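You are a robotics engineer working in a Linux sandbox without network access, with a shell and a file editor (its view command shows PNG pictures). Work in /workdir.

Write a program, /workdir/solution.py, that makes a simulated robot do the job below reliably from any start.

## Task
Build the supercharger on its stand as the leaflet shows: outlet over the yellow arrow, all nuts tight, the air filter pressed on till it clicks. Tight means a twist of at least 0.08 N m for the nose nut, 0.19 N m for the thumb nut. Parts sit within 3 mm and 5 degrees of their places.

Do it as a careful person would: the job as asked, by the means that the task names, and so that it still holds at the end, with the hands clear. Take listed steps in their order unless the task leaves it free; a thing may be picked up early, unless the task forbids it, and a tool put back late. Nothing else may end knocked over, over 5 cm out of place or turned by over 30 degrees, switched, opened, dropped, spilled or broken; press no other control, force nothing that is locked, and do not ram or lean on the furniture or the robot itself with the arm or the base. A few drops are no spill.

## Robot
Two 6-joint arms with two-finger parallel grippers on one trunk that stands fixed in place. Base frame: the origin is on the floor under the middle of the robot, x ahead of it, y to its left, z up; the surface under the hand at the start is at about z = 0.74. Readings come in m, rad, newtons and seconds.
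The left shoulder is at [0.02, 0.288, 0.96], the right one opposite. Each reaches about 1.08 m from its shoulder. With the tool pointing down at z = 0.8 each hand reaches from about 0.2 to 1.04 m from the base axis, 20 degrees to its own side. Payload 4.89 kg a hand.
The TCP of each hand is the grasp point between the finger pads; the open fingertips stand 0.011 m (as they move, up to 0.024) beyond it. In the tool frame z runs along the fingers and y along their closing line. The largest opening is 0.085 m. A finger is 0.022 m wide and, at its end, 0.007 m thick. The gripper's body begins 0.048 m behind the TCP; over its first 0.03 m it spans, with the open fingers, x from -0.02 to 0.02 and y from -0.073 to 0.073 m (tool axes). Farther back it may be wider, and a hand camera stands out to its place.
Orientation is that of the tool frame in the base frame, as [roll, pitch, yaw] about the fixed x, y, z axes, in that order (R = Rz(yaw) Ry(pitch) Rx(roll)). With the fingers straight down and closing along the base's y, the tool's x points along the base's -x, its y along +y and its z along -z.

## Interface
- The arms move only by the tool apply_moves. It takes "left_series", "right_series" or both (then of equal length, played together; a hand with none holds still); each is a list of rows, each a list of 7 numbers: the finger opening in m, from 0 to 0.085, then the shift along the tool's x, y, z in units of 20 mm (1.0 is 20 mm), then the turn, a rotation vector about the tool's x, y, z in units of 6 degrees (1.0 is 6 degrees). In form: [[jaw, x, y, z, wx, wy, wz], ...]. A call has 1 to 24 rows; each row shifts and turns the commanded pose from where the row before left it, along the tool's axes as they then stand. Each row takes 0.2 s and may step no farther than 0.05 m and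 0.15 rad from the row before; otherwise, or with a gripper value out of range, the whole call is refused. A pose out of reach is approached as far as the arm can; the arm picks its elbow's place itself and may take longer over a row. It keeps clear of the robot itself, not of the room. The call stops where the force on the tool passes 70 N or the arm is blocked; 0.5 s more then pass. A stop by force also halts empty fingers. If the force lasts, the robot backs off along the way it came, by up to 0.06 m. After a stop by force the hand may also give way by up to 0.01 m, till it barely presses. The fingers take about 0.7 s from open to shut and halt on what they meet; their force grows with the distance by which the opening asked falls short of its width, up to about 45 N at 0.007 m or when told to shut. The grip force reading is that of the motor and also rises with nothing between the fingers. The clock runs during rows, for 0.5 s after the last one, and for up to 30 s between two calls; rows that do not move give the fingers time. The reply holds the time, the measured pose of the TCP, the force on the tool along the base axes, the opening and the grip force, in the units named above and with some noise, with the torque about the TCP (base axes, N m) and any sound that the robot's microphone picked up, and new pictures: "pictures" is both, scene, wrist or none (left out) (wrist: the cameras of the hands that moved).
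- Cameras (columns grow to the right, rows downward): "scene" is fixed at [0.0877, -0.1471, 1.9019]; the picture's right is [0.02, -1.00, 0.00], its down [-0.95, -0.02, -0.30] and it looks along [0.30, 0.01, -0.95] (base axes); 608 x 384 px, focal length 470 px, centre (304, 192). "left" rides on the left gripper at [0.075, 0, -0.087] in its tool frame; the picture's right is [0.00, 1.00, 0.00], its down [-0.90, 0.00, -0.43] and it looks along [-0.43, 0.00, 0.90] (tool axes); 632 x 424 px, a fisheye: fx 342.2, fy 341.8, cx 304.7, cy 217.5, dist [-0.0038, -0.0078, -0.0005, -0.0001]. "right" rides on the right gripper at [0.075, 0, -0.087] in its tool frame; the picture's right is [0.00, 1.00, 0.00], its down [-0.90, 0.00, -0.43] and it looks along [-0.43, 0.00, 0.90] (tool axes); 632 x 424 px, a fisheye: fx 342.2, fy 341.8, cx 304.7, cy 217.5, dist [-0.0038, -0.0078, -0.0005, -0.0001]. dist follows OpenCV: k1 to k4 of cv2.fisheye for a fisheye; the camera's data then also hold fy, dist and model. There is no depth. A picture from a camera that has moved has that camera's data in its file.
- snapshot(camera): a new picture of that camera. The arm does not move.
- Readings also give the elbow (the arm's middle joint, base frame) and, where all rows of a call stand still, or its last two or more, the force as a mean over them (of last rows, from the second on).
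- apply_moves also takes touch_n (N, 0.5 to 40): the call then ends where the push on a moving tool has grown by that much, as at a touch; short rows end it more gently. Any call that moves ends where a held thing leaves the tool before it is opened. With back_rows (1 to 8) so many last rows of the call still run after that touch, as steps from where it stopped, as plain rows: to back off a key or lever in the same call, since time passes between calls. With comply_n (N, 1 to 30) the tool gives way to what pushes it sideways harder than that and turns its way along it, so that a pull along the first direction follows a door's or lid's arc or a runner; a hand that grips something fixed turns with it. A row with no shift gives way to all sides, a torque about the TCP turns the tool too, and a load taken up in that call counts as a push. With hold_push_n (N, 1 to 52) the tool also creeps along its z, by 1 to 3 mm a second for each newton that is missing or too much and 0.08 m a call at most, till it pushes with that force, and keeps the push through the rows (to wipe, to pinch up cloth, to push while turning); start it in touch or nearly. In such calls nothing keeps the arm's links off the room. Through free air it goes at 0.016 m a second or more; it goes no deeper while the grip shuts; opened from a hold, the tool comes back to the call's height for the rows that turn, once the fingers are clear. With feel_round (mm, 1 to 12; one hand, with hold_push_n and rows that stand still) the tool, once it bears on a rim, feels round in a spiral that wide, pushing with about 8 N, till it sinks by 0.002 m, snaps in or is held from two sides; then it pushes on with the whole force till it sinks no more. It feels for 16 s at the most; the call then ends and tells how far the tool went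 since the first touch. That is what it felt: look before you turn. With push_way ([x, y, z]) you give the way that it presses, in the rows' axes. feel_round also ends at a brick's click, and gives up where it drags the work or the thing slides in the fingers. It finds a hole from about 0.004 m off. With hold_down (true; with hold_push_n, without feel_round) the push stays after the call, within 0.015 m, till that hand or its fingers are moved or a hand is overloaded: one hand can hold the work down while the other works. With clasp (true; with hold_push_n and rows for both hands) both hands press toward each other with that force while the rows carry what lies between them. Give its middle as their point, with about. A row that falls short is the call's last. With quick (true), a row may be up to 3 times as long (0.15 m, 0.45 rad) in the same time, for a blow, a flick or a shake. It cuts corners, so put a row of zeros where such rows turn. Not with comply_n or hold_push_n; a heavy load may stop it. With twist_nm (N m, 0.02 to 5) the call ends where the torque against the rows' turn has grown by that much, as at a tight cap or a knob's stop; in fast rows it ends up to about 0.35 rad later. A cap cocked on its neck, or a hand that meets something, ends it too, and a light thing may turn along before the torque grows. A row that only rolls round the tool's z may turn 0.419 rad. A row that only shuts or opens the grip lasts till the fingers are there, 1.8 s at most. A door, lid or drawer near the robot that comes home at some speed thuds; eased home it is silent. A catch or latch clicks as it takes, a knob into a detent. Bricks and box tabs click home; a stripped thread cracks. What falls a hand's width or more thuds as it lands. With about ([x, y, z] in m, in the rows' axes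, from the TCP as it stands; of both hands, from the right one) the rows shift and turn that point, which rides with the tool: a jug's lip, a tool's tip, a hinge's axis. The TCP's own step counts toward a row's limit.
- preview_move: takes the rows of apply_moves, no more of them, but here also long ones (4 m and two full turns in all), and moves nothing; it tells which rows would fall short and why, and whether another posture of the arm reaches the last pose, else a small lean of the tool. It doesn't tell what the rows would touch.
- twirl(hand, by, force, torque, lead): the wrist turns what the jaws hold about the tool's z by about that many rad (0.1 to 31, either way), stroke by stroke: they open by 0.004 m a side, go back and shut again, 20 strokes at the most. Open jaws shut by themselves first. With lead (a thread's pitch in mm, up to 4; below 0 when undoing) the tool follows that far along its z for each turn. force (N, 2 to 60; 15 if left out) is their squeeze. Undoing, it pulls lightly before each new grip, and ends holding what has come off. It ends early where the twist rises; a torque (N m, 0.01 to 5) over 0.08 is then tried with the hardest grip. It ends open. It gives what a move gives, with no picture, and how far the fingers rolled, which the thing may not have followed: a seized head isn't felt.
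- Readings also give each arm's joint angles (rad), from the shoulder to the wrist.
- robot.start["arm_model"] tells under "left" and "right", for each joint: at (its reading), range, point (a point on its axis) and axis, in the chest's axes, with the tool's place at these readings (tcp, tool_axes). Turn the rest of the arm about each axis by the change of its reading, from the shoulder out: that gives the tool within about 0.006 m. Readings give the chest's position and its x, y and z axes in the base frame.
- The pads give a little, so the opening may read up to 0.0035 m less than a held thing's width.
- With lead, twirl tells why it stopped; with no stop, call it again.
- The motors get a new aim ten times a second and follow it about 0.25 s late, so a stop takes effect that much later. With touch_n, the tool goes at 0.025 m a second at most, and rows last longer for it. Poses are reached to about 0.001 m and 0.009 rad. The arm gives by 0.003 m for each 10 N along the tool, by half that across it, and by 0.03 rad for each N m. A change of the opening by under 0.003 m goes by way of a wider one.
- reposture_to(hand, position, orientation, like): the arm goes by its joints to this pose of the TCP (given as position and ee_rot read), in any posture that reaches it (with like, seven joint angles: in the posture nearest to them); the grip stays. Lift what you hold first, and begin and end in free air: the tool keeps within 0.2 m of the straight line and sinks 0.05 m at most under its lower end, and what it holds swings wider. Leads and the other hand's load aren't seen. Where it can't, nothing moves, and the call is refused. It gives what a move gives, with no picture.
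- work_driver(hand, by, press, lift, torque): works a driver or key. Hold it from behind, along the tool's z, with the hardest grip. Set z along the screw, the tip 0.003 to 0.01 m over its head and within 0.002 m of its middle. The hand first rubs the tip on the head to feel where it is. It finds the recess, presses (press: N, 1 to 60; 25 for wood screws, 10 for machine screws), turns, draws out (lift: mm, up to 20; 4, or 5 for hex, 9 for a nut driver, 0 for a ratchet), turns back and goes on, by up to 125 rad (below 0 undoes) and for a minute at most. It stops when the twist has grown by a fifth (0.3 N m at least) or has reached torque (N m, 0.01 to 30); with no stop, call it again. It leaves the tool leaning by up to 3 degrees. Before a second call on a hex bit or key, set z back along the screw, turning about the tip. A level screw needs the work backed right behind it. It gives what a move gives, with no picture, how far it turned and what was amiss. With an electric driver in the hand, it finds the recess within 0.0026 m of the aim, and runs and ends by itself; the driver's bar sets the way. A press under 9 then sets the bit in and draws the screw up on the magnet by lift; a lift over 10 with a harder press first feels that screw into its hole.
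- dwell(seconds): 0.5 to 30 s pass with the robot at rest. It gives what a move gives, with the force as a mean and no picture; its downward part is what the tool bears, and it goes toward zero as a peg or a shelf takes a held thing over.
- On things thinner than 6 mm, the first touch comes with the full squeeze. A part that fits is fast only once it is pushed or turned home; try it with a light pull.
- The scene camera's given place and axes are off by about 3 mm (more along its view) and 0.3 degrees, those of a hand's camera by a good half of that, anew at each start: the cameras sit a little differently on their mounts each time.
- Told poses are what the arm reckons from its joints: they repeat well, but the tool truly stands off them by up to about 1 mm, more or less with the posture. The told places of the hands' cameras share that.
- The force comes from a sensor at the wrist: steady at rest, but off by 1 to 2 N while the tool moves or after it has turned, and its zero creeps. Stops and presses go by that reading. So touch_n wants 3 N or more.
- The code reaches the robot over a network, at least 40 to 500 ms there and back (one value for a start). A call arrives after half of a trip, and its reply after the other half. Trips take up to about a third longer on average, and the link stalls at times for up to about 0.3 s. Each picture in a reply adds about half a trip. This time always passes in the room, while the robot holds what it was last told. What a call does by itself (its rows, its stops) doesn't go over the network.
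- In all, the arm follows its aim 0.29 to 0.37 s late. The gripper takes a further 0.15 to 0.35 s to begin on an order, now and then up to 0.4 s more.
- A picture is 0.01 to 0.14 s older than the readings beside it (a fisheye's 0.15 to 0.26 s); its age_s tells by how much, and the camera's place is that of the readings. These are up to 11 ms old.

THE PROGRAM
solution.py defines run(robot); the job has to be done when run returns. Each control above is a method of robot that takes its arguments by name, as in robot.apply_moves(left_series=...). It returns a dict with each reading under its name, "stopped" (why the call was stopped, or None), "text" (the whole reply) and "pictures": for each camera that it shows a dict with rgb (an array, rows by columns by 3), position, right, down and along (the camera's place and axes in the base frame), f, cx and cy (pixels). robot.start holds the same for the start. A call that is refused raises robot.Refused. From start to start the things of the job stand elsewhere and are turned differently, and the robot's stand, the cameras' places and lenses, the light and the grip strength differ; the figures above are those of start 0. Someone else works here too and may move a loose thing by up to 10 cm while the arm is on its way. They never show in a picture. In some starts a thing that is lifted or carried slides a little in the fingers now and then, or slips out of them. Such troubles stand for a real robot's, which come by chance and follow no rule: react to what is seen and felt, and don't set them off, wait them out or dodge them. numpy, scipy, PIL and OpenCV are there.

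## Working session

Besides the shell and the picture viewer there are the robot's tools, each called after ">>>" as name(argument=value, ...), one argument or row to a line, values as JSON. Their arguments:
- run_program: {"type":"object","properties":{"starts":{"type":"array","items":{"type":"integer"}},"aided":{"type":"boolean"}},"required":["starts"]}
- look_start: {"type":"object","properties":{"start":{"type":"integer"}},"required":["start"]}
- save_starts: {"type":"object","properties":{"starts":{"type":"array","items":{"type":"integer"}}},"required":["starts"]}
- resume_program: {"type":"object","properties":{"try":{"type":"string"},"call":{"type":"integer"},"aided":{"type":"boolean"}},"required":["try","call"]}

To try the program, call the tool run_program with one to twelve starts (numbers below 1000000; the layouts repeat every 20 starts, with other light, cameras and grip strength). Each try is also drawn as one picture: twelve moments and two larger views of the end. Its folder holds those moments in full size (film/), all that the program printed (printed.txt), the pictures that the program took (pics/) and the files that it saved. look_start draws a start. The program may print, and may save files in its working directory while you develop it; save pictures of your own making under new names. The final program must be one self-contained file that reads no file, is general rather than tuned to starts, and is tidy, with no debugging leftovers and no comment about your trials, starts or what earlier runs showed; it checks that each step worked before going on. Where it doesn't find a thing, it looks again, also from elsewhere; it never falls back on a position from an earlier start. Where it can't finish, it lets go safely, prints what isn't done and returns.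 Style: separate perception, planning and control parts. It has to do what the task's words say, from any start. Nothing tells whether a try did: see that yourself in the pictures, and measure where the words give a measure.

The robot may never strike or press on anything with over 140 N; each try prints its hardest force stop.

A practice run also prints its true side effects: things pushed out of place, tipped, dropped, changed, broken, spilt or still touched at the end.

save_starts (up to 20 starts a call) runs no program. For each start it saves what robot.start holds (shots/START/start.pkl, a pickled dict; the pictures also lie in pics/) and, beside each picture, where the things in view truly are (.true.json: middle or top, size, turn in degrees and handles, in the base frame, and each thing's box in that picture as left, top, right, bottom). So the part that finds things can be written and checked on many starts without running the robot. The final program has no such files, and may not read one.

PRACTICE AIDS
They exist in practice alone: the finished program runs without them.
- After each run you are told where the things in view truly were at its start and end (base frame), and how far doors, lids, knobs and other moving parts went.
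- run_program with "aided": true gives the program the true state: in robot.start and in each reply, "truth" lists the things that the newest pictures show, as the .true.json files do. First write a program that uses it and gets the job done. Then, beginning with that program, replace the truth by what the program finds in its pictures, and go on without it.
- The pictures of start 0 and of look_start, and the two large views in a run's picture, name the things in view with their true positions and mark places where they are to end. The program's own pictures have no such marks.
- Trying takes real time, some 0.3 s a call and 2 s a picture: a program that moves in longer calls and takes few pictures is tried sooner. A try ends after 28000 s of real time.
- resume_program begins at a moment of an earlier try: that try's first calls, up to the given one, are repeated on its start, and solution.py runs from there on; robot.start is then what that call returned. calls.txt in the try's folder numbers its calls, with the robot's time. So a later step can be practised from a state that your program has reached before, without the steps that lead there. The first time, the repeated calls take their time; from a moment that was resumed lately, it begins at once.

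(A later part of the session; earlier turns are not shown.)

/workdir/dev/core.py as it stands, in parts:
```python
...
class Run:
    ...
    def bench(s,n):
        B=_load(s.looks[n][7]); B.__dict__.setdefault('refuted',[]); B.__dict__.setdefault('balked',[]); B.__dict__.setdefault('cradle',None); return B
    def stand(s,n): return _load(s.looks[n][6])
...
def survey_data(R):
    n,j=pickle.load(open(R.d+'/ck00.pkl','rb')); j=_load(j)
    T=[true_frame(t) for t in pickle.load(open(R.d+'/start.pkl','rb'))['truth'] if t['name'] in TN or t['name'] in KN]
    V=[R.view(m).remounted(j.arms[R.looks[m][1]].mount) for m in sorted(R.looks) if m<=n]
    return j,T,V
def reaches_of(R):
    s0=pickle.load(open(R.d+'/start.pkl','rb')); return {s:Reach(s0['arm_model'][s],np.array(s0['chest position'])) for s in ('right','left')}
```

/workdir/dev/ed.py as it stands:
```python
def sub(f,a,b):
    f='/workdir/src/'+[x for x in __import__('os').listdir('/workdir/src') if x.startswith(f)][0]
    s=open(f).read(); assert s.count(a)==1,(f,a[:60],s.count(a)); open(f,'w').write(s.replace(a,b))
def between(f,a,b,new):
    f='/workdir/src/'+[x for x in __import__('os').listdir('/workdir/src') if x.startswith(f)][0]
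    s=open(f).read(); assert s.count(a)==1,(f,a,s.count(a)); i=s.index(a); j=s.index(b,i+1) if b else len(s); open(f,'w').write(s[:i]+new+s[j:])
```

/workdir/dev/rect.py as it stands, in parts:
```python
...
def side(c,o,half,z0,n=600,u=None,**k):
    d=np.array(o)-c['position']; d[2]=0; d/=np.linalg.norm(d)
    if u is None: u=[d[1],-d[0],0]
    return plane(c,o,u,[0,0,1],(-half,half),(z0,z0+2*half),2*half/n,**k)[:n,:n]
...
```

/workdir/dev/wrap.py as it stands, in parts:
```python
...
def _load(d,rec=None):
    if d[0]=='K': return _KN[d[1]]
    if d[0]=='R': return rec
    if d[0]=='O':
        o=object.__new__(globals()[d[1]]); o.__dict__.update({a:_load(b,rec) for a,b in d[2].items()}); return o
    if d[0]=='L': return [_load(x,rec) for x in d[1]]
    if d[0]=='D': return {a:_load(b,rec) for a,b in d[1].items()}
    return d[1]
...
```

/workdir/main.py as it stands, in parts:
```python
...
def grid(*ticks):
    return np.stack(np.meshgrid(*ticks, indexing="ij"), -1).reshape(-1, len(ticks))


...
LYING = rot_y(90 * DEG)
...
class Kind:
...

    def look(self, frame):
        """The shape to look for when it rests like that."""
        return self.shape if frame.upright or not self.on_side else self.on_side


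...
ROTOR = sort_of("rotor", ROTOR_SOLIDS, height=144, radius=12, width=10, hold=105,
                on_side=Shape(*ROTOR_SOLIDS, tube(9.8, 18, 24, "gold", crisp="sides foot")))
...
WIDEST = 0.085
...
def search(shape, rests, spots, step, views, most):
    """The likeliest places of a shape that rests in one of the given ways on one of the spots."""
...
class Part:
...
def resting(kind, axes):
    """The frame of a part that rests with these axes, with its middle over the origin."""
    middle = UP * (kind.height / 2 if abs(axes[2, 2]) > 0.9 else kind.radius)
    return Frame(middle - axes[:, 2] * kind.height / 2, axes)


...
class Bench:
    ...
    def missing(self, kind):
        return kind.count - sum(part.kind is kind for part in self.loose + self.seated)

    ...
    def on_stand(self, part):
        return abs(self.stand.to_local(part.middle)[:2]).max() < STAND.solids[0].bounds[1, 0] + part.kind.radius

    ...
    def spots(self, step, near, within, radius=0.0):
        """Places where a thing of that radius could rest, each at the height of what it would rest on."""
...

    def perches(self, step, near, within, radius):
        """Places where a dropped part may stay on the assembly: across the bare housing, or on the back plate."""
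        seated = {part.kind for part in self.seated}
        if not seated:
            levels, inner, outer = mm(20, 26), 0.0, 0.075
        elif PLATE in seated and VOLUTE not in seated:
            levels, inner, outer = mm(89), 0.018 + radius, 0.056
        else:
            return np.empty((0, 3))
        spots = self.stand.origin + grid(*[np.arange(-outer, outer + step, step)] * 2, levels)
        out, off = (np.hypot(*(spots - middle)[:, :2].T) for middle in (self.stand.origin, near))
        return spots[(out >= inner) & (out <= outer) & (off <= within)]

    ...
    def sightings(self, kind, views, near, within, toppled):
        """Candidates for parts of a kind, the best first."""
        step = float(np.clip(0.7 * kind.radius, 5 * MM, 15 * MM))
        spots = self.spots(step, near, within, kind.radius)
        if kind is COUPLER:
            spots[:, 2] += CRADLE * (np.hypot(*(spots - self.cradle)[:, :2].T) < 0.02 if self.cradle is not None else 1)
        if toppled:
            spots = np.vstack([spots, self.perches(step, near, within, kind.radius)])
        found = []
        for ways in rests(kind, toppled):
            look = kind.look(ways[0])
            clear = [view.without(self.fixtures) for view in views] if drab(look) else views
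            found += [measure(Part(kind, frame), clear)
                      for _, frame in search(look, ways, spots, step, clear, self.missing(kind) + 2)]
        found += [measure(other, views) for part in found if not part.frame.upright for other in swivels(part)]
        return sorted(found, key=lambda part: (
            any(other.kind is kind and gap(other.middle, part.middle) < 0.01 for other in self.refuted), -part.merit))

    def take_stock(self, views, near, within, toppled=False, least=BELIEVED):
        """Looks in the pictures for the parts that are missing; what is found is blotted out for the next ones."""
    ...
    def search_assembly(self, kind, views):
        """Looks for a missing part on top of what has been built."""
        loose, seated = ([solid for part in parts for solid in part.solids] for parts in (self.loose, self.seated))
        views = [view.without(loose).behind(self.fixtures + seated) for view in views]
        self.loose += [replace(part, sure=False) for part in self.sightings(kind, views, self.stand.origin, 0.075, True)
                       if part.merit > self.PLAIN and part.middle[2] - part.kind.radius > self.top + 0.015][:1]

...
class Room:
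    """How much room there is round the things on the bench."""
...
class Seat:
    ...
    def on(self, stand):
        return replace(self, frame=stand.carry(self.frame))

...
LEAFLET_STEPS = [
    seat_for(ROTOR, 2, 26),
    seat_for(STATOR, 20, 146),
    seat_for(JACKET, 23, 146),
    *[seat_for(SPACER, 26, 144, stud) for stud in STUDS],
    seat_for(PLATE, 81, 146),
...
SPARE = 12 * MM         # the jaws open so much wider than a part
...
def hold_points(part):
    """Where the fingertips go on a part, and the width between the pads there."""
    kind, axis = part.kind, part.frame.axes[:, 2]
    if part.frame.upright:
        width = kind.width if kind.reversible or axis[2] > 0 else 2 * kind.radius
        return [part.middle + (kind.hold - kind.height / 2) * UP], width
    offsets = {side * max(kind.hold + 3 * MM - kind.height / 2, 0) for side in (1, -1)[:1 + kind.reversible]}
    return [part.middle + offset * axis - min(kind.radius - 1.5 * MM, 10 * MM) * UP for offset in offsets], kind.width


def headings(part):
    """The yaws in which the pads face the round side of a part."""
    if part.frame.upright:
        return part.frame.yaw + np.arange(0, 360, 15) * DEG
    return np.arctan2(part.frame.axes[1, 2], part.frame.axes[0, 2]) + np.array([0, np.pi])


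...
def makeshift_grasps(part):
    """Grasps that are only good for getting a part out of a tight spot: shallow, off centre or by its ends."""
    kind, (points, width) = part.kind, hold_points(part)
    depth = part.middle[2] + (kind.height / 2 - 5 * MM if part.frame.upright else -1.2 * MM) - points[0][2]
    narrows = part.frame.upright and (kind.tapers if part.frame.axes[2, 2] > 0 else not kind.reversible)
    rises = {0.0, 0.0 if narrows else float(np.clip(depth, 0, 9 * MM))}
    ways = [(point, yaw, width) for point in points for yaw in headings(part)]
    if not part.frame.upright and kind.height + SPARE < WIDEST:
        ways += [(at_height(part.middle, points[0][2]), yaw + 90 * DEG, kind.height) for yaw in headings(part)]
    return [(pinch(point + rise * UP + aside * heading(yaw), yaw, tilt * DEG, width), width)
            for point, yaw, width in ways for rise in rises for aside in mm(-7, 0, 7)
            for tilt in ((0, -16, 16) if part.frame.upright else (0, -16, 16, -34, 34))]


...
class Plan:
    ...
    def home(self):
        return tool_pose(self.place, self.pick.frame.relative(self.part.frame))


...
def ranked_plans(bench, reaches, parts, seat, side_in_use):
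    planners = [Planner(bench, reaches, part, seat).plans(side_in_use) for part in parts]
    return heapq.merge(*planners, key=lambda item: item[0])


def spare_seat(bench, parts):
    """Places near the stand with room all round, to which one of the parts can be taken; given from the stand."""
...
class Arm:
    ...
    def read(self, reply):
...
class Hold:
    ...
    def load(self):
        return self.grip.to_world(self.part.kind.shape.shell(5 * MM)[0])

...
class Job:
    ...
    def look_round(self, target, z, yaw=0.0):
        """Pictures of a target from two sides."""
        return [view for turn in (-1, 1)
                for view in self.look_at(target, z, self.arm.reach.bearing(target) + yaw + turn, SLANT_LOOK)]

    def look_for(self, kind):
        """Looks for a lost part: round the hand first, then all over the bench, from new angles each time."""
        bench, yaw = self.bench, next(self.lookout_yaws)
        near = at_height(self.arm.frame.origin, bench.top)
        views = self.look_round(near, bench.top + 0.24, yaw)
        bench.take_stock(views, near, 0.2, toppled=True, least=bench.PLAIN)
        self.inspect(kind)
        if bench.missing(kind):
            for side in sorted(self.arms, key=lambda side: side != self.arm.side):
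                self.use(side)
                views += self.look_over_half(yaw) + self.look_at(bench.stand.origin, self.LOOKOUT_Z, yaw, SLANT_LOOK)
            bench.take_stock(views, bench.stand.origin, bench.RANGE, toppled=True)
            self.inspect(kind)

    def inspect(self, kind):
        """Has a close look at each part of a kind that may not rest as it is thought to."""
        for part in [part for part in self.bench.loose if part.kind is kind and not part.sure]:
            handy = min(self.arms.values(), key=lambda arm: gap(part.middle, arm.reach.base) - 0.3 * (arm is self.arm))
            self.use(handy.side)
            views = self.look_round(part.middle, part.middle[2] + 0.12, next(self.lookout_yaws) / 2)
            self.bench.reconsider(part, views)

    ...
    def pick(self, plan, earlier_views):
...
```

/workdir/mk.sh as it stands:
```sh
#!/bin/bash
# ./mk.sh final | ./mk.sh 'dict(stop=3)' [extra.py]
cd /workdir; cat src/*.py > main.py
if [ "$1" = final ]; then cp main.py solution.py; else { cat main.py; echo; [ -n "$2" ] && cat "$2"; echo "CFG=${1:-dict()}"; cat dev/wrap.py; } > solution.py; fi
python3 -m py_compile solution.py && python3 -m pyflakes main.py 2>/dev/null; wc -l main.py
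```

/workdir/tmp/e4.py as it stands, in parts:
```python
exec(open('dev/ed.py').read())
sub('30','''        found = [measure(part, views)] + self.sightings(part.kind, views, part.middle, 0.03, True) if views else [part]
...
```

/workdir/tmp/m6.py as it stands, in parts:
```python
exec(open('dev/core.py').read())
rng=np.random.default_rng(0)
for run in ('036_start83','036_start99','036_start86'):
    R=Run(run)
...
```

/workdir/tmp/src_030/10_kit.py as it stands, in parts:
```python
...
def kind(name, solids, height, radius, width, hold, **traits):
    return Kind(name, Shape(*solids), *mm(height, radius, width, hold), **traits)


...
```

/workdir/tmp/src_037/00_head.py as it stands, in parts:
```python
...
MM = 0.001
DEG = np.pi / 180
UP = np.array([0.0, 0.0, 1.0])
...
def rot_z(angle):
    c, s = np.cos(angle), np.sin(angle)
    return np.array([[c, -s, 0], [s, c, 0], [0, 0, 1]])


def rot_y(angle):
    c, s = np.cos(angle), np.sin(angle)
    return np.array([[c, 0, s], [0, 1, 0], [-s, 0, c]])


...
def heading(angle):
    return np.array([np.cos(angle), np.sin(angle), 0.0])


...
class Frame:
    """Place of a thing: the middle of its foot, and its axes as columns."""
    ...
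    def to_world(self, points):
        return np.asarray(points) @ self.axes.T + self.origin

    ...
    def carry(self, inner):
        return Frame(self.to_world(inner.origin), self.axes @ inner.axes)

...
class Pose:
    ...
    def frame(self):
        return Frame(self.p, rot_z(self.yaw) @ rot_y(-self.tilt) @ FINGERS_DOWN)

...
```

```bash
cd /workdir && cat src/50_control.py
```

```text
# ======================================================================
# Control
# ======================================================================

class Setback(Exception):
    """A step did not work out; it can be tried again."""


class NoWay(Setback):
    """Neither arm has room or reach for a move."""


class Arm:
    """One arm with its hand and camera."""
    ROW_UNITS = np.repeat([20 * MM, 6 * DEG], 3)
    MOST_ROWS = 24

    def __init__(self, robot, side):
        self.robot, self.side = robot, side
        self.heard = set()         # sounds since the last part was picked
        self.reach = Reach(robot.start["arm_model"][side], np.array(robot.start["chest position"]))
        self.read(robot.start)
        self.aim = self.frame      # the commanded pose, from which the next rows count
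        self.tool_in_camera = told_camera(robot.start["pictures"][side]).relative(self.frame)
        self.mount = Frame()
        self.stand = None          # the stand's place as this arm reckons it
        self.jaws = WIDEST         # the commanded opening
        self.spread = WIDEST       # the opening with which it last went for a part
        self.carried = None        # width of what it should be carrying

    def read(self, reply):
        self.reply = reply
        self.frame = Frame(np.array(reply[f"{self.side}_position"]),
                           Rotation.from_euler("xyz", reply[f"{self.side}_ee_rot"]).as_matrix())
        self.opening = reply[f"{self.side}_opening"]
        self.force = np.array(reply[f"{self.side}_ft_force"])
        self.torque = np.array(reply[f"{self.side}_ft_torque"])
        self.heard |= {sound for sound in ("snap", "click", "crack") if sound in str(reply.get("heard"))}

    @property
    def pose(self):
        return Pose.nearest(self.aim)

    @property
    def stopped(self):
        return self.reply.get("stopped") or ""

    @property
    def clicked(self):
        return bool(self.heard & {"snap", "click"})

    @property
    def empty(self):
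        return self.opening < self.jaws + 2.5 * MM

    def look(self):
        picture = self.robot.snapshot(camera=self.side)["pictures"][self.side]
        return View(picture, told_camera(picture).carry(self.tool_in_camera), self.opening, self.mount)

    def steps(self, poses):
        frames = [self.aim] + [pose.frame for pose in poses]
        return np.array([a.step_to(b) for a, b in zip(frames, frames[1:])])

    def steps_along(self, pose_at, stride, turn):
        """The fewest equal steps along a path that keep within a stride and a turn."""
        number = 1
        while True:
            steps = self.steps([pose_at((i + 1) / number) for i in range(number)])
            excess = (np.linalg.norm(steps.reshape(-1, 2, 3), axis=2) / [stride, turn]).max()
            if excess <= 1 or number > 200:
                return steps
            number = max(number + 1, int(number * excess))

    def series(self, steps):
        return {f"{self.side}_series": [[self.jaws, *(step / self.ROW_UNITS).tolist()] for step in steps]}

    def follow_aim(self, steps):
        """Works out where a call has left the commanded pose: at its end, or as far along as the tool got."""
        passed = []
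        for step in steps:
            share = self.aim.step_to(self.frame) @ (step * LEVERS ** 2) / (step @ (step * LEVERS ** 2) + 1e-12)
            passed.append(self.aim.stepped(step * np.clip(share, 0, 1)))
            self.aim = self.aim.stepped(step)
        if self.stopped:
            self.aim = min(passed, key=self.frame.distance_to)
        if self.frame.distance_to(self.aim) > 5 * MM:
            self.aim = self.frame

    def play(self, steps, **options):
        try:
            self.read(self.robot.apply_moves(**self.series(steps), pictures="none", **options))
        except self.robot.Refused as refusal:
            raise Setback(f"the robot refused a move: {refusal}") from refusal
        self.follow_aim(steps)

    def move(self, goal, stride=0.048, turn=0.145, swing=False, **options):
        """Goes to a pose; tells whether it got through without a stop."""
        for _ in range(12):
            start = self.pose
            steps = self.steps_along(lambda share: self.reach.between(start, goal, share, swing), stride, turn)
            self.play(steps[:self.MOST_ROWS], **options)
            if self.carried and not self.holds(self.carried):
                self.carried = None
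                raise Setback("it slipped in the fingers")
            if "passed its limit" in self.stopped:
                raise Setback(f"the {self.side} hand struck something")
            if self.stopped or len(steps) <= self.MOST_ROWS:
                break
        return not self.stopped

    def go(self, goal, **options):
        """A move through free air, where the measured pose helps to keep track of the commanded one."""
        for _ in range(2):
            if not self.move(goal, **options):
                break
            self.aim = self.aim.stepped(self.aim.step_to(self.frame) * np.repeat([0.5, 0.2], 3))
            if np.linalg.norm(self.frame.origin - goal.p) < 5 * MM:
                return
        raise Setback(f"the {self.side} hand did not get through")

    def settle(self, goal):
        for _ in range(2):
            if np.linalg.norm(self.frame.origin - goal.p) > 0.5 * MM:
                self.go(goal)

    def feel(self, goal, force, stride=2 * MM):
        """Goes toward a pose till it meets something; tells whether it did."""
        return not self.move(goal, stride=stride, touch_n=force)

    def give_way(self, along):
        """The commanded pose, moved aside by what pushes the tool across a direction."""
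        push = self.force - (self.force @ along) * along
        return self.pose.shifted(unit(push) * np.clip((np.linalg.norm(push) - 2) * 0.25 * MM, 0, 1.5 * MM))

    def feel_round(self, way):
        """Searches for the hole with what the hand holds, pressing that way."""
        self.play(np.zeros((2, 6)), hold_push_n=10, feel_round=5, push_way=(way @ self.aim.axes).tolist())
        self.aim = Frame(self.frame.origin, self.aim.axes)

    def travel(self, goal, room, load=None):
        """Goes up, across and down to a pose, clear of all that is known; load is points in the tool's frame."""
        openings = {round(opening / MM) for opening in (self.opening, (self.opening + self.jaws) / 2, self.jaws)}
        body = [hand_points(opening) for opening in openings] + ([] if load is None else [load])
        z = room.height_across(self.reach, self.pose, goal, np.vstack(body))
        if z > self.pose.p[2] + 3 * MM:
            self.move(self.pose.at(z), swing=True)
        brisk = dict(stride=0.08, turn=0.3, quick=True) if load is None else {}
        if z > goal.p[2] + 3 * MM:
            self.move(goal.at(z), swing=True, **brisk)
            self.go(goal)
        else:
            self.go(goal, swing=True, **brisk)

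    def can_reach(self, poses):
        """Asks the robot whether the arm gets through these poses."""
        path = [self.reach.between(a, b, share, True)
                for a, b in zip([self.pose] + poses, poses) for share in (1 / 3, 2 / 3, 1)]
        try:
            return "fall short" not in self.robot.preview_move(**self.series(self.steps(path)))["text"]
        except self.robot.Refused:
            return False

    def set_jaws(self, opening):
        self.jaws, self.carried = float(np.clip(opening, 0, WIDEST)), None
        self.play(np.zeros((1, 6)))

    def shut_on(self, width):
        """Grips hard; tells whether something of that width is between the pads."""
        self.set_jaws(width - 10 * MM)
        self.carried = width if self.holds(width) else None
        return bool(self.carried)

    def let_go(self):
        """Opens the fingers as wide as they came in, and draws them back."""
        self.set_jaws(max(self.jaws, self.spread, 0 if self.empty else self.opening + 8 * MM))
        self.move(self.pose.shifted(-self.aim.axes[:, 2] * 0.03), stride=0.02)

    def holds(self, width):
        return abs(self.opening - width) < 3 * MM


class Crank:
    """A hand round a nut, which it turns about its upright axis within the arc that it has room for."""

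    def __init__(self, arm, axis, width, arc, lowest):
        self.arm, self.axis, self.width, self.lowest = arm, axis, width, lowest
        self.back, self.on = arc
        self.swung = 0.0

    def swing(self, angle, pace=0.4, sink=0.0):
        """Swings about the axis, by so much a row, while sinking; tells how far it got."""
        arm, start = self.arm, self.arm.pose
        steps = arm.steps_along(lambda share: start.swung(share * angle, self.axis).shifted(-share * sink * UP),
                                0.04, pace)
        arm.play(steps[:arm.MOST_ROWS], quick=True)
        angle = arm.reach.unwound_yaw(arm.pose) - arm.reach.unwound_yaw(start)
        self.swung += angle
        return angle

    def release(self):
        self.arm.set_jaws(self.width + 8 * MM)

    def turn(self, angle, hard=False):
        """Turns the nut on, stroke by stroke, with the hardest grip or with a light one that slips once it is down."""
        for _ in range(50):
            self.arm.set_jaws(0 if hard else self.width - 3 * MM)
            stroke = self.swung - self.on
            sink = np.clip(self.arm.pose.p[2] - self.lowest, 0, stroke / (2 * np.pi) * PITCH)
            angle += self.swing(-stroke, 0.15 if hard else 0.4, sink)
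            self.release()
            self.swing((self.back if angle > 0 else min(self.back, self.on + 3)) - self.swung)
            if angle <= 0:
                return

    @property
    def twist(self):
        """The torque on the tool about the axis; it grows as the nut resists."""
        return self.arm.torque[2] + np.cross(self.arm.frame.origin - self.axis, self.arm.force)[2]

    def tighten(self, target):
        """Turns the nut on in small steps with the hardest grip, up to that twist; gives the most that it took."""
        self.release()
        slack = most = self.twist
        self.arm.set_jaws(0)
        for _ in range(30):
            self.swing(-0.03)
            most = max(most, self.twist)
            if most - slack > target:
                break
        self.release()
        return most - max(slack, self.twist)
```

```bash
cd /workdir && python3 - <<'EOF'
exec(open('dev/ed.py').read())
sub('40','''    offsets = {side * max(kind.hold + 3 * MM - kind.height / 2, 0) for side in (1, -1)[:1 + kind.reversible]}
''','''    outward = max(kind.hold + 3 * MM, kind.height - 24 * MM, kind.height / 2) - kind.height / 2
    offsets = {side * outward for side in (1, -1)[:1 + kind.reversible]}
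''')
sub('40','''    if not part.frame.upright and kind.height + SPARE < WIDEST:
''','''    if kind is ROTOR and not part.frame.upright:      # by its core, or next to that
        ways += [(points[0] - back * part.frame.axes[:, 2], yaw, wide)
                 for back, wide in mm((77, 23), (26, 10)) for yaw in headings(part)]
    if not part.frame.upright and kind.height + SPARE < WIDEST:
''')
EOF
grep -n "def mm" -A3 src/00_head.py
cat > tmp/m5.py <<'EOF'
exec(open('dev/core.py').read())
rng=np.random.default_rng(1)
def D(p): return p and '%.1f %s tilt %.0f>%.0f w%.0f'%(p[0],p[1].side[0],p[1].pick.tilt/DEG,p[1].home.tilt/DEG,p[1].width/MM)
for run in ('036_start83','036_start99','036_start86'):
    R=Run(run)
    n,j=pickle.load(open(R.d+'/ck00.pkl','rb')); j=_load(j); B=j.bench; reaches=reaches_of(R)
    B.loose=[p for p in B.loose if p.kind is not ROTOR and not B.on_stand(p)]; base=list(B.loose)
    seat=LEAFLET_STEPS[0].on(B.stand)
    for case in range(6):
        B.loose=list(base); tree=Room(B).tree
        while 1:
            a=rng.uniform(0,2*np.pi)
            if case<4: mid=B.stand.origin+rng.uniform(0,.035)*heading(a+rng.normal(0,.5))+.02*UP
            else: sp=B.spots(.02,B.rack.origin,.15); mid=sp[rng.integers(len(sp))]
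            part=Part(ROTOR,Frame(mid,rot_z(a)@rot_y(3*DEG*(case<4))).carry(resting(ROTOR,LYING)))
            pts=part.frame.to_world(np.outer(np.linspace(0,.144,30),UP))
            if tree.query(pts+.003*UP)[0].min()>.005: break
        B.loose=base+[part]; t=time.time(); out=''
        for k in range(3):
            p=next(ranked_plans(B,reaches,[part],seat,'left'),None); out+=' DIRECT %s'%D(p)
            if p: break
            for tip in (True,False):
                p=next(ranked_plans(B,reaches,[part],replace(spare_seat(B,[part]),tipping=tip).on(B.stand),'left'),None); out+=' | tip%d %s'%(tip,D(p))
                if p: break
            if not p: break
            part=Part(ROTOR,p[1].place); B.loose=base+[part]
        print(run,case,round((a-B.stand.yaw)/DEG)%90,out,'%.0fs'%(time.time()-t))
EOF
python3 tmp/m5.py
```

```text
61:def mm(*values):
62-    return np.array(values, float) * MM
63-
64-
036_start83 0 4  DIRECT None | tip1 None | tip0 8.3 r tilt 16>16 w10 DIRECT 3.7 r tilt -45>48 w10 3s
036_start83 1 71  DIRECT None | tip1 None | tip0 None 3s
036_start83 2 28  DIRECT 5.9 r tilt -51>42 w10 0s
036_start83 3 10  DIRECT None | tip1 None | tip0 8.0 r tilt 16>16 w23 DIRECT 3.3 r tilt -51>42 w10 2s
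036_start83 4 19  DIRECT None | tip1 None | tip0 5.1 l tilt 0>-0 w10 DIRECT 4.0 l tilt -45>45 w10 1s
036_start83 5 73  DIRECT None | tip1 None | tip0 6.5 l tilt 16>16 w23 DIRECT 4.4 l tilt 45>-45 w10 1s
036_start99 0 55  DIRECT 5.5 l tilt 51>-42 w10 0s
036_start99 1 83  DIRECT None | tip1 None | tip0 None 1s
036_start99 2 15  DIRECT None | tip1 None | tip0 None 1s
036_start99 3 44  DIRECT 6.5 l tilt -51>42 w10 0s
036_start99 4 14  DIRECT None | tip1 None | tip0 5.7 l tilt 16>16 w23 DIRECT 4.6 r tilt -45>45 w10 1s
036_start99 5 75  DIRECT None | tip1 None | tip0 5.1 l tilt 16>16 w23 DIRECT 4.0 r tilt -45>45 w10 1s
036_start86 0 22  DIRECT None | tip1 None | tip0 6.4 r tilt 16>16 w10 DIRECT 4.4 l tilt -51>42 w10 2s
036_start86 1 33  DIRECT 6.9 l tilt -51>42 w10 0s
036_start86 2 53  DIRECT 5.4 l tilt -51>42 w10 1s
036_start86 3 13  DIRECT None | tip1 None | tip0 7.8 r tilt 0>-0 w23 DIRECT 4.8 l tilt -51>42 w10 4s
036_start86 4 40  DIRECT None | tip1 None | tip0 4.9 l tilt 0>0 w10 DIRECT 4.4 l tilt -45>45 w10 2s
036_start86 5 80  DIRECT None | tip1 None | tip0 3.2 l tilt 0>0 w10 DIRECT 4.3 l tilt -45>45 w10 1s
```

```bash
cd /workdir && python3 - <<'EOF'
exec(open('dev/ed.py').read())
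sub('60','''        """Looks for a lost part: round the hand first, then all over the bench, from new angles each time."""
''','''        """Looks for a lost part, from new angles each time: round the hand, all over the bench, and on the assembly."""
''')
sub('60','''            bench.take_stock(views, bench.stand.origin, bench.RANGE, toppled=True)
            self.inspect(kind)
''','''            bench.take_stock(views, bench.stand.origin, bench.RANGE, toppled=True)
            self.inspect(kind)
        if bench.missing(kind) and len(perches := bench.perches(kind, bench.stand.origin, bench.RANGE)):
            middle = perches.mean(0)
            bench.search_assembly(kind, self.look_round(middle, middle[2] + 0.15, yaw / 2))
            self.inspect(kind)
''')
sub('30','''    def perches(self, step, near, within, radius):
''','''    def perches(self, kind, near, within):
''')
sub('30','''mm(89), 0.018 + radius, 0.056''','''mm(89), 0.018 + kind.radius, 0.056''')
sub('30','''        spots = self.stand.origin + grid(*[np.arange(-outer, outer + step, step)] * 2, levels)
''','''        spots = self.stand.origin + grid(*[np.arange(-outer, outer + kind.step, kind.step)] * 2, levels)
''')
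sub('30','''        step = float(np.clip(0.7 * kind.radius, 5 * MM, 15 * MM))
        spots = self.spots(step, near, within, kind.radius)
''','''        spots = self.spots(kind.step, near, within, kind.radius)
''')
sub('30','''self.perches(step, near, within, kind.radius)''','''self.perches(kind, near, within)''')
sub('30','''search(look, ways, spots, step, clear, self.missing(kind) + 2)''','''search(look, ways, spots, kind.step, clear, self.missing(kind) + 2)''')
sub('10','''    def look(self, frame):
''','''    @property
    def step(self):
        """How far apart the places are at which it is looked for."""
        return float(np.clip(0.7 * self.radius, 5 * MM, 15 * MM))

    def look(self, frame):
''')
EOF
./mk.sh 'dict(before=drops,p={"*":1},stop=1)' dev/drops2.py; awk 'length>120' main.py; python3 --version
```

```text
2169 main.py
Python 3.13.15
```

>>> run_program(
  starts=[1,4,7,10,13,16],
  aided=true,
)

```text
start 1: the program ran to its end; ended at 169 s after 94 calls; force stops 0; side effects: none; picture: runs/038_start1/film.png
truly, at the start (base frame, m): rotor middle [0.775, 0.115, 0.822], turned -90.0 degrees; stator middle [0.675, 0.079, 0.765], turned 13.0 degrees; cooling jacket middle [0.484, 0.242, 0.769], turned -103.0 degrees; long spacer middle [0.84, 0.302, 0.767], turned -176.0 degrees; long spacer middle [0.514, 0.337, 0.767], turned -57.0 degrees; long spacer middle [0.556, -0.122, 0.767], turned 26.0 degrees; long spacer middle [0.748, -0.082, 0.777], turned -62.0 degrees; back plate middle [0.66, 0.267, 0.749], turned -59.0 degrees; sealed bearing middle [0.872, 0.229, 0.746], turned -23.0 degrees; seal ring middle [0.481, 0.129, 0.748], turned -70.0 degrees; shaft collar middle [0.54, -0.04, 0.745], turned 140.0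 degrees; compressor wheel middle [0.486, 0.04, 0.753], turned -96.0 degrees; volute middle [0.698, -0.379, 0.775], turned -92.0 degrees; outlet coupler middle [0.54, -0.21, 0.763], turned 90.0 degrees; nose nut middle [0.553, 0.029, 0.75], turned 19.0 degrees; thumb nut middle [0.502, -0.354, 0.748], turned -2.0 degrees
truly, at the end (base frame, m): rotor middle [0.69, -0.05, 0.814], turned -93.0 degrees; stator middle [0.675, 0.079, 0.765], turned 13.0 degrees; cooling jacket middle [0.484, 0.242, 0.769], turned -103.0 degrees; long spacer middle [0.84, 0.302, 0.767], turned -176.0 degrees; long spacer middle [0.514, 0.337, 0.767], turned -57.0 degrees; long spacer middle [0.556, -0.122, 0.767], turned 26.0 degrees; long spacer middle [0.579, 0.14, 0.767], turned -91.0 degrees; back plate middle [0.66, 0.267, 0.749], turned -59.0 degrees; sealed bearing middle [0.872, 0.229, 0.746], turned -23.0 degrees; seal ring middle [0.481, 0.129, 0.748], turned -70.0 degrees; shaft collar middle [0.54, -0.04, 0.745], turned 140.0 degrees; compressor wheel middle [0.486, 0.04, 0.753], turned -96.0 degrees; volute middle [0.698, -0.379, 0.775], turned -92.0 degrees; outlet coupler middle [0.54, -0.21, 0.763], turned 90.0 degrees; nose nut middle [0.553, 0.029, 0.75], turned 19.0 degrees; thumb nut middle [0.502, -0.354, 0.748], turned -2.0 degrees

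start 4: the program ran to its end; ended at 472 s after 249 calls; force stops 0; side effects: none; picture: runs/038_start4/film.png
truly, at the start (base frame, m): rotor middle [0.675, 0.115, 0.822], turned -90.0 degrees; stator middle [0.525, 0.074, 0.765], turned -42.0 degrees; cooling jacket middle [0.407, 0.134, 0.769], turned -169.0 degrees; long spacer middle [0.792, 0.157, 0.767], turned -52.0 degrees; long spacer middle [0.786, 0.234, 0.767], turned -179.0 degrees; long spacer middle [0.776, 0.311, 0.767], turned -141.0 degrees; long spacer middle [0.651, 0.323, 0.767], turned 109.0 degrees; back plate middle [0.501, 0.284, 0.749], turned -106.0 degrees; sealed bearing middle [0.358, 0.274, 0.746], turned 114.0 degrees; seal ring middle [0.371, 0.028, 0.748], turned -92.0 degrees; shaft collar middle [0.843, 0.174, 0.745], turned 76.0 degrees; compressor wheel middle [0.405, -0.085, 0.753], turned -34.0 degrees; volute middle [0.632, -0.389, 0.775], turned -155.0 degrees; outlet coupler middle [0.44, -0.21, 0.763], turned 90.0 degrees; nose nut middle [0.48, -0.312, 0.75], turned 126.0 degrees; thumb nut middle [0.428, -0.305, 0.748], turned -116.0 degrees
truly, at the end (base frame, m): rotor middle [0.657, 0.056, 0.762], turned 139.0 degrees; stator middle [0.525, 0.074, 0.765], turned -42.0 degrees; cooling jacket middle [0.407, 0.134, 0.769], turned -169.0 degrees; long spacer middle [0.792, 0.157, 0.767], turned -52.0 degrees; long spacer middle [0.786, 0.234, 0.767], turned -179.0 degrees; long spacer middle [0.776, 0.311, 0.767], turned -141.0 degrees; long spacer middle [0.651, 0.323, 0.767], turned 109.0 degrees; back plate middle [0.501, 0.284, 0.749], turned -106.0 degrees; sealed bearing middle [0.358, 0.274, 0.746], turned 114.0 degrees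; seal ring middle [0.371, 0.028, 0.748], turned -92.0 degrees; shaft collar middle [0.843, 0.174, 0.745], turned 76.0 degrees; compressor wheel middle [0.405, -0.085, 0.753], turned -34.0 degrees; volute middle [0.632, -0.389, 0.775], turned -155.0 degrees; outlet coupler middle [0.44, -0.21, 0.763], turned 90.0 degrees; nose nut middle [0.48, -0.312, 0.75], turned 126.0 degrees; thumb nut middle [0.428, -0.305, 0.748], turned -116.0 degrees
86 rotor: it fell off
108 rotor: it is no longer where it was
176 rotor: it would not go on
228 rotor: it fell off
245 rotor: the fingers did not get hold of it
247 Stopped: the rotor could not be fitted. Not done: rotor, stator, cooling jacket, spacer, spacer, spacer, spacer, back plate, bearing, seal ring, shaft collar, compressor wheel, nose nut, volute, thumb nut, thumb nut, thumb nut, thumb nut, outlet coupler, air filter.

start 7: the program ran to its end; ended at 443 s after 195 calls; force stops 0; side effects: none; picture: runs/038_start7/film.png
truly, at the start (base frame, m): rotor middle [0.675, 0.115, 0.822], turned -90.0 degrees; stator middle [0.571, 0.097, 0.765], turned -88.0 degrees; cooling jacket middle [0.475, 0.087, 0.769], turned -77.0 degrees; long spacer middle [0.766, 0.347, 0.767], turned 63.0 degrees; long spacer middle [0.721, -0.043, 0.767], turned 119.0 degrees; long spacer middle [0.741, -0.002, 0.767], turned 62.0 degrees; long spacer middle [0.696, 0.224, 0.775], turned 87.0 degrees; back plate middle [0.54, 0.283, 0.749], turned -55.0 degrees; sealed bearing middle [0.376, 0.318, 0.746], turned 34.0 degrees; seal ring middle [0.411, -0.004, 0.748], turned 158.0 degrees; shaft collar middle [0.725, 0.133, 0.745], turned 104.0 degrees; compressor wheel middle [0.44, -0.098, 0.753], turned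 -11.0 degrees; volute middle [0.642, -0.376, 0.775], turned -12.0 degrees; outlet coupler middle [0.44, -0.21, 0.763], turned 90.0 degrees; nose nut middle [0.725, -0.182, 0.75], turned -62.0 degrees; thumb nut middle [0.491, -0.413, 0.748], turned -6.0 degrees
truly, at the end (base frame, m): rotor middle [0.59, -0.05, 0.814], turned 94.0 degrees; stator middle [0.571, 0.097, 0.765], turned -88.0 degrees; cooling jacket middle [0.475, 0.087, 0.769], turned -77.0 degrees; long spacer middle [0.721, -0.043, 0.767], turned 119.0 degrees; long spacer middle [0.741, -0.002, 0.767], turned 62.0 degrees; back plate middle [0.54, 0.283, 0.749], turned -55.0 degrees; sealed bearing middle [0.376, 0.318, 0.746], turned 34.0 degrees; seal ring middle [0.411, -0.004, 0.748], turned 158.0 degrees; shaft collar middle [0.725, 0.133, 0.745], turned 104.0 degrees; compressor wheel middle [0.44, -0.098, 0.753], turned -11.0 degrees; volute middle [0.642, -0.376, 0.775], turned -12.0 degrees; outlet coupler middle [0.44, -0.21, 0.763], turned 90.0 degrees; nose nut middle [0.725, -0.182, 0.75], turned -62.0 degrees; thumb nut middle [0.491, -0.413, 0.748], turned -6.0 degrees; thumb nut middle [0.382, -0.165, 0.748], turned 138.0 degrees; thumb nut middle [0.433, -0.297, 0.748], turned -4.0 degrees
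73 rotor: it fell off
116 rotor: the left hand did not get through
157 rotor: it would not go on

start 10: the program ran to its end; ended at 195 s after 116 calls; force stops 0; side effects: none; picture: runs/038_start10/film.png
truly, at the start (base frame, m): rotor middle [0.725, 0.215, 0.822], turned -90.0 degrees; stator middle [0.644, 0.173, 0.765], turned 140.0 degrees; cooling jacket middle [0.554, 0.239, 0.769], turned -113.0 degrees; long spacer middle [0.493, 0.06, 0.767], turned 179.0 degrees; long spacer middle [0.784, 0.019, 0.767], turned -23.0 degrees; long spacer middle [0.661, 0.001, 0.777], turned -155.0 degrees; long spacer middle [0.697, 0.009, 0.777], turned -178.0 degrees; back plate middle [0.611, 0.482, 0.749], turned -85.0 degrees; sealed bearing middle [0.642, 0.274, 0.746], turned 147.0 degrees; seal ring middle [0.474, 0.123, 0.748], turned 150.0 degrees; shaft collar middle [0.568, 0.307, 0.745], turned -100.0 degrees; compressor wheel middle [0.452, -0.021, 0.753], turned -73.0 degrees; volute middle [0.677, -0.275, 0.775], turned -58.0 degrees; outlet coupler middle [0.49, -0.11, 0.763], turned 90.0 degrees; nose nut middle [0.441, 0.044, 0.75], turned 60.0 degrees; thumb nut middle [0.571, -0.097, 0.748], turned 20.0 degrees
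truly, at the end (base frame, m): rotor middle [0.64, 0.05, 0.814], turned -93.0 degrees; stator middle [0.644, 0.173, 0.765], turned 140.0 degrees; cooling jacket middle [0.554, 0.239, 0.769], turned -113.0 degrees; long spacer middle [0.493, 0.06, 0.767], turned 179.0 degrees; long spacer middle [0.784, 0.019, 0.767], turned -23.0 degrees; long spacer middle [0.83, 0.32, 0.767], turned 145.0 degrees; long spacer middle [0.53, -0.22, 0.767], turned 91.0 degrees; back plate middle [0.611, 0.482, 0.749], turned -85.0 degrees; sealed bearing middle [0.642, 0.274, 0.746], turned 147.0 degrees; seal ring middle [0.474, 0.123, 0.748], turned 150.0 degrees; shaft collar middle [0.568, 0.307, 0.745], turned -100.0 degrees; compressor wheel middle [0.452, -0.021, 0.753], turned -73.0 degrees; volute middle [0.677, -0.275, 0.775], turned -58.0 degrees; outlet coupler middle [0.49, -0.11, 0.763], turned 90.0 degrees; nose nut middle [0.441, 0.044, 0.75], turned 60.0 degrees; thumb nut middle [0.571, -0.097, 0.748], turned 20.0 degrees

start 13: the program ran to its end; ended at 350 s after 177 calls; force stops 0; side effects: none; picture: runs/038_start13/film.png
truly, at the start (base frame, m): rotor middle [0.625, 0.215, 0.822], turned -90.0 degrees; stator middle [0.42, 0.098, 0.765], turned 125.0 degrees; cooling jacket middle [0.43, 0.204, 0.769], turned -86.0 degrees; long spacer middle [0.661, 0.286, 0.767], turned -149.0 degrees; long spacer middle [0.649, -0.046, 0.767], turned 34.0 degrees; long spacer middle [0.688, 0.228, 0.767], turned 1.0 degrees; long spacer middle [0.496, -0.069, 0.767], turned -92.0 degrees; back plate middle [0.481, 0.37, 0.749], turned -40.0 degrees; sealed bearing middle [0.67, 0.186, 0.746], turned 63.0 degrees; seal ring middle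 [0.334, 0.129, 0.748], turned -17.0 degrees; shaft collar middle [0.318, 0.328, 0.745], turned -93.0 degrees; compressor wheel middle [0.512, -0.131, 0.753], turned 75.0 degrees; volute middle [0.594, -0.296, 0.775], turned 168.0 degrees; outlet coupler middle [0.39, -0.11, 0.763], turned 90.0 degrees; nose nut middle [0.681, -0.008, 0.75], turned -137.0 degrees; thumb nut middle [0.365, -0.291, 0.748], turned 72.0 degrees
truly, at the end (base frame, m): rotor middle [0.537, 0.048, 0.822], turned 44.0 degrees; stator middle [0.42, 0.098, 0.765], turned 125.0 degrees; cooling jacket middle [0.43, 0.204, 0.769], turned -86.0 degrees; long spacer middle [0.661, 0.286, 0.767], turned -149.0 degrees; long spacer middle [0.649, -0.046, 0.767], turned 34.0 degrees; long spacer middle [0.688, 0.228, 0.767], turned 1.0 degrees; long spacer middle [0.496, -0.069, 0.767], turned -92.0 degrees; back plate middle [0.481, 0.37, 0.749], turned -40.0 degrees; sealed bearing middle [0.67, 0.186, 0.746], turned 63.0 degrees; seal ring middle [0.334, 0.129, 0.748], turned -17.0 degrees; shaft collar middle [0.318, 0.328, 0.745], turned -93.0 degrees; compressor wheel middle [0.512, -0.131, 0.753], turned 75.0 degrees; volute middle [0.594, -0.296, 0.775], turned 168.0 degrees; outlet coupler middle [0.39, -0.11, 0.763], turned 90.0 degrees; nose nut middle [0.681, -0.008, 0.75], turned -137.0 degrees; thumb nut middle [0.365, -0.291, 0.748], turned 72.0 degrees
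53 rotor: it slipped in the fingers

start 16: the program ran to its end; ended at 406 s after 221 calls; force stops 0; side effects: none; picture: runs/038_start16/film.png
truly, at the start (base frame, m): rotor middle [0.575, 0.065, 0.822], turned -90.0 degrees; stator middle [0.652, 0.286, 0.765], turned -137.0 degrees; cooling jacket middle [0.302, 0.035, 0.769], turned -98.0 degrees; long spacer middle [0.513, 0.053, 0.767], turned -137.0 degrees; long spacer middle [0.318, 0.142, 0.767], turned 99.0 degrees; long spacer middle [0.629, 0.219, 0.746], turned 99.0 degrees; long spacer middle [0.646, -0.038, 0.767], turned -114.0 degrees; back plate middle [0.43, 0.352, 0.749], turned 166.0 degrees; sealed bearing middle [0.45, 0.072, 0.746], turned 8.0 degrees; seal ring middle [0.311, -0.079, 0.748], turned 80.0 degrees; shaft collar middle [0.387, 0.142, 0.745], turned -114.0 degrees; compressor wheel middle [0.41, -0.243, 0.753], turned -176.0 degrees; volute middle [0.539, -0.382, 0.775], turned -91.0 degrees; outlet coupler middle [0.34, -0.26, 0.763], turned 90.0 degrees; nose nut middle [0.374, -0.153, 0.75], turned 164.0 degrees; thumb nut middle [0.299, -0.369, 0.748], turned 4.0 degrees
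truly, at the end (base frame, m): rotor middle [0.498, -0.098, 0.821], turned -51.0 degrees; stator middle [0.652, 0.286, 0.765], turned -137.0 degrees; cooling jacket middle [0.302, 0.035, 0.769], turned -98.0 degrees; long spacer middle [0.513, 0.053, 0.767], turned -137.0 degrees; long spacer middle [0.318, 0.142, 0.767], turned 99.0 degrees; long spacer middle [0.629, 0.219, 0.746], turned 99.0 degrees; long spacer middle [0.646, -0.038, 0.767], turned -114.0 degrees; back plate middle [0.43, 0.352, 0.749], turned 166.0 degrees; sealed bearing middle [0.45, 0.072, 0.746], turned 8.0 degrees; seal ring middle [0.311, -0.079, 0.748], turned 80.0 degrees; shaft collar middle [0.387, 0.142, 0.745], turned -114.0 degrees; compressor wheel middle [0.41, -0.243, 0.753], turned -176.0 degrees; volute middle [0.539, -0.382, 0.775], turned -91.0 degrees; outlet coupler middle [0.34, -0.26, 0.763], turned 90.0 degrees; nose nut middle [0.374, -0.153, 0.75], turned 164.0 degrees; thumb nut middle [0.299, -0.369, 0.748], turned 4.0 degrees
86 rotor: it fell off
114 rotor: it is not to be seen
```

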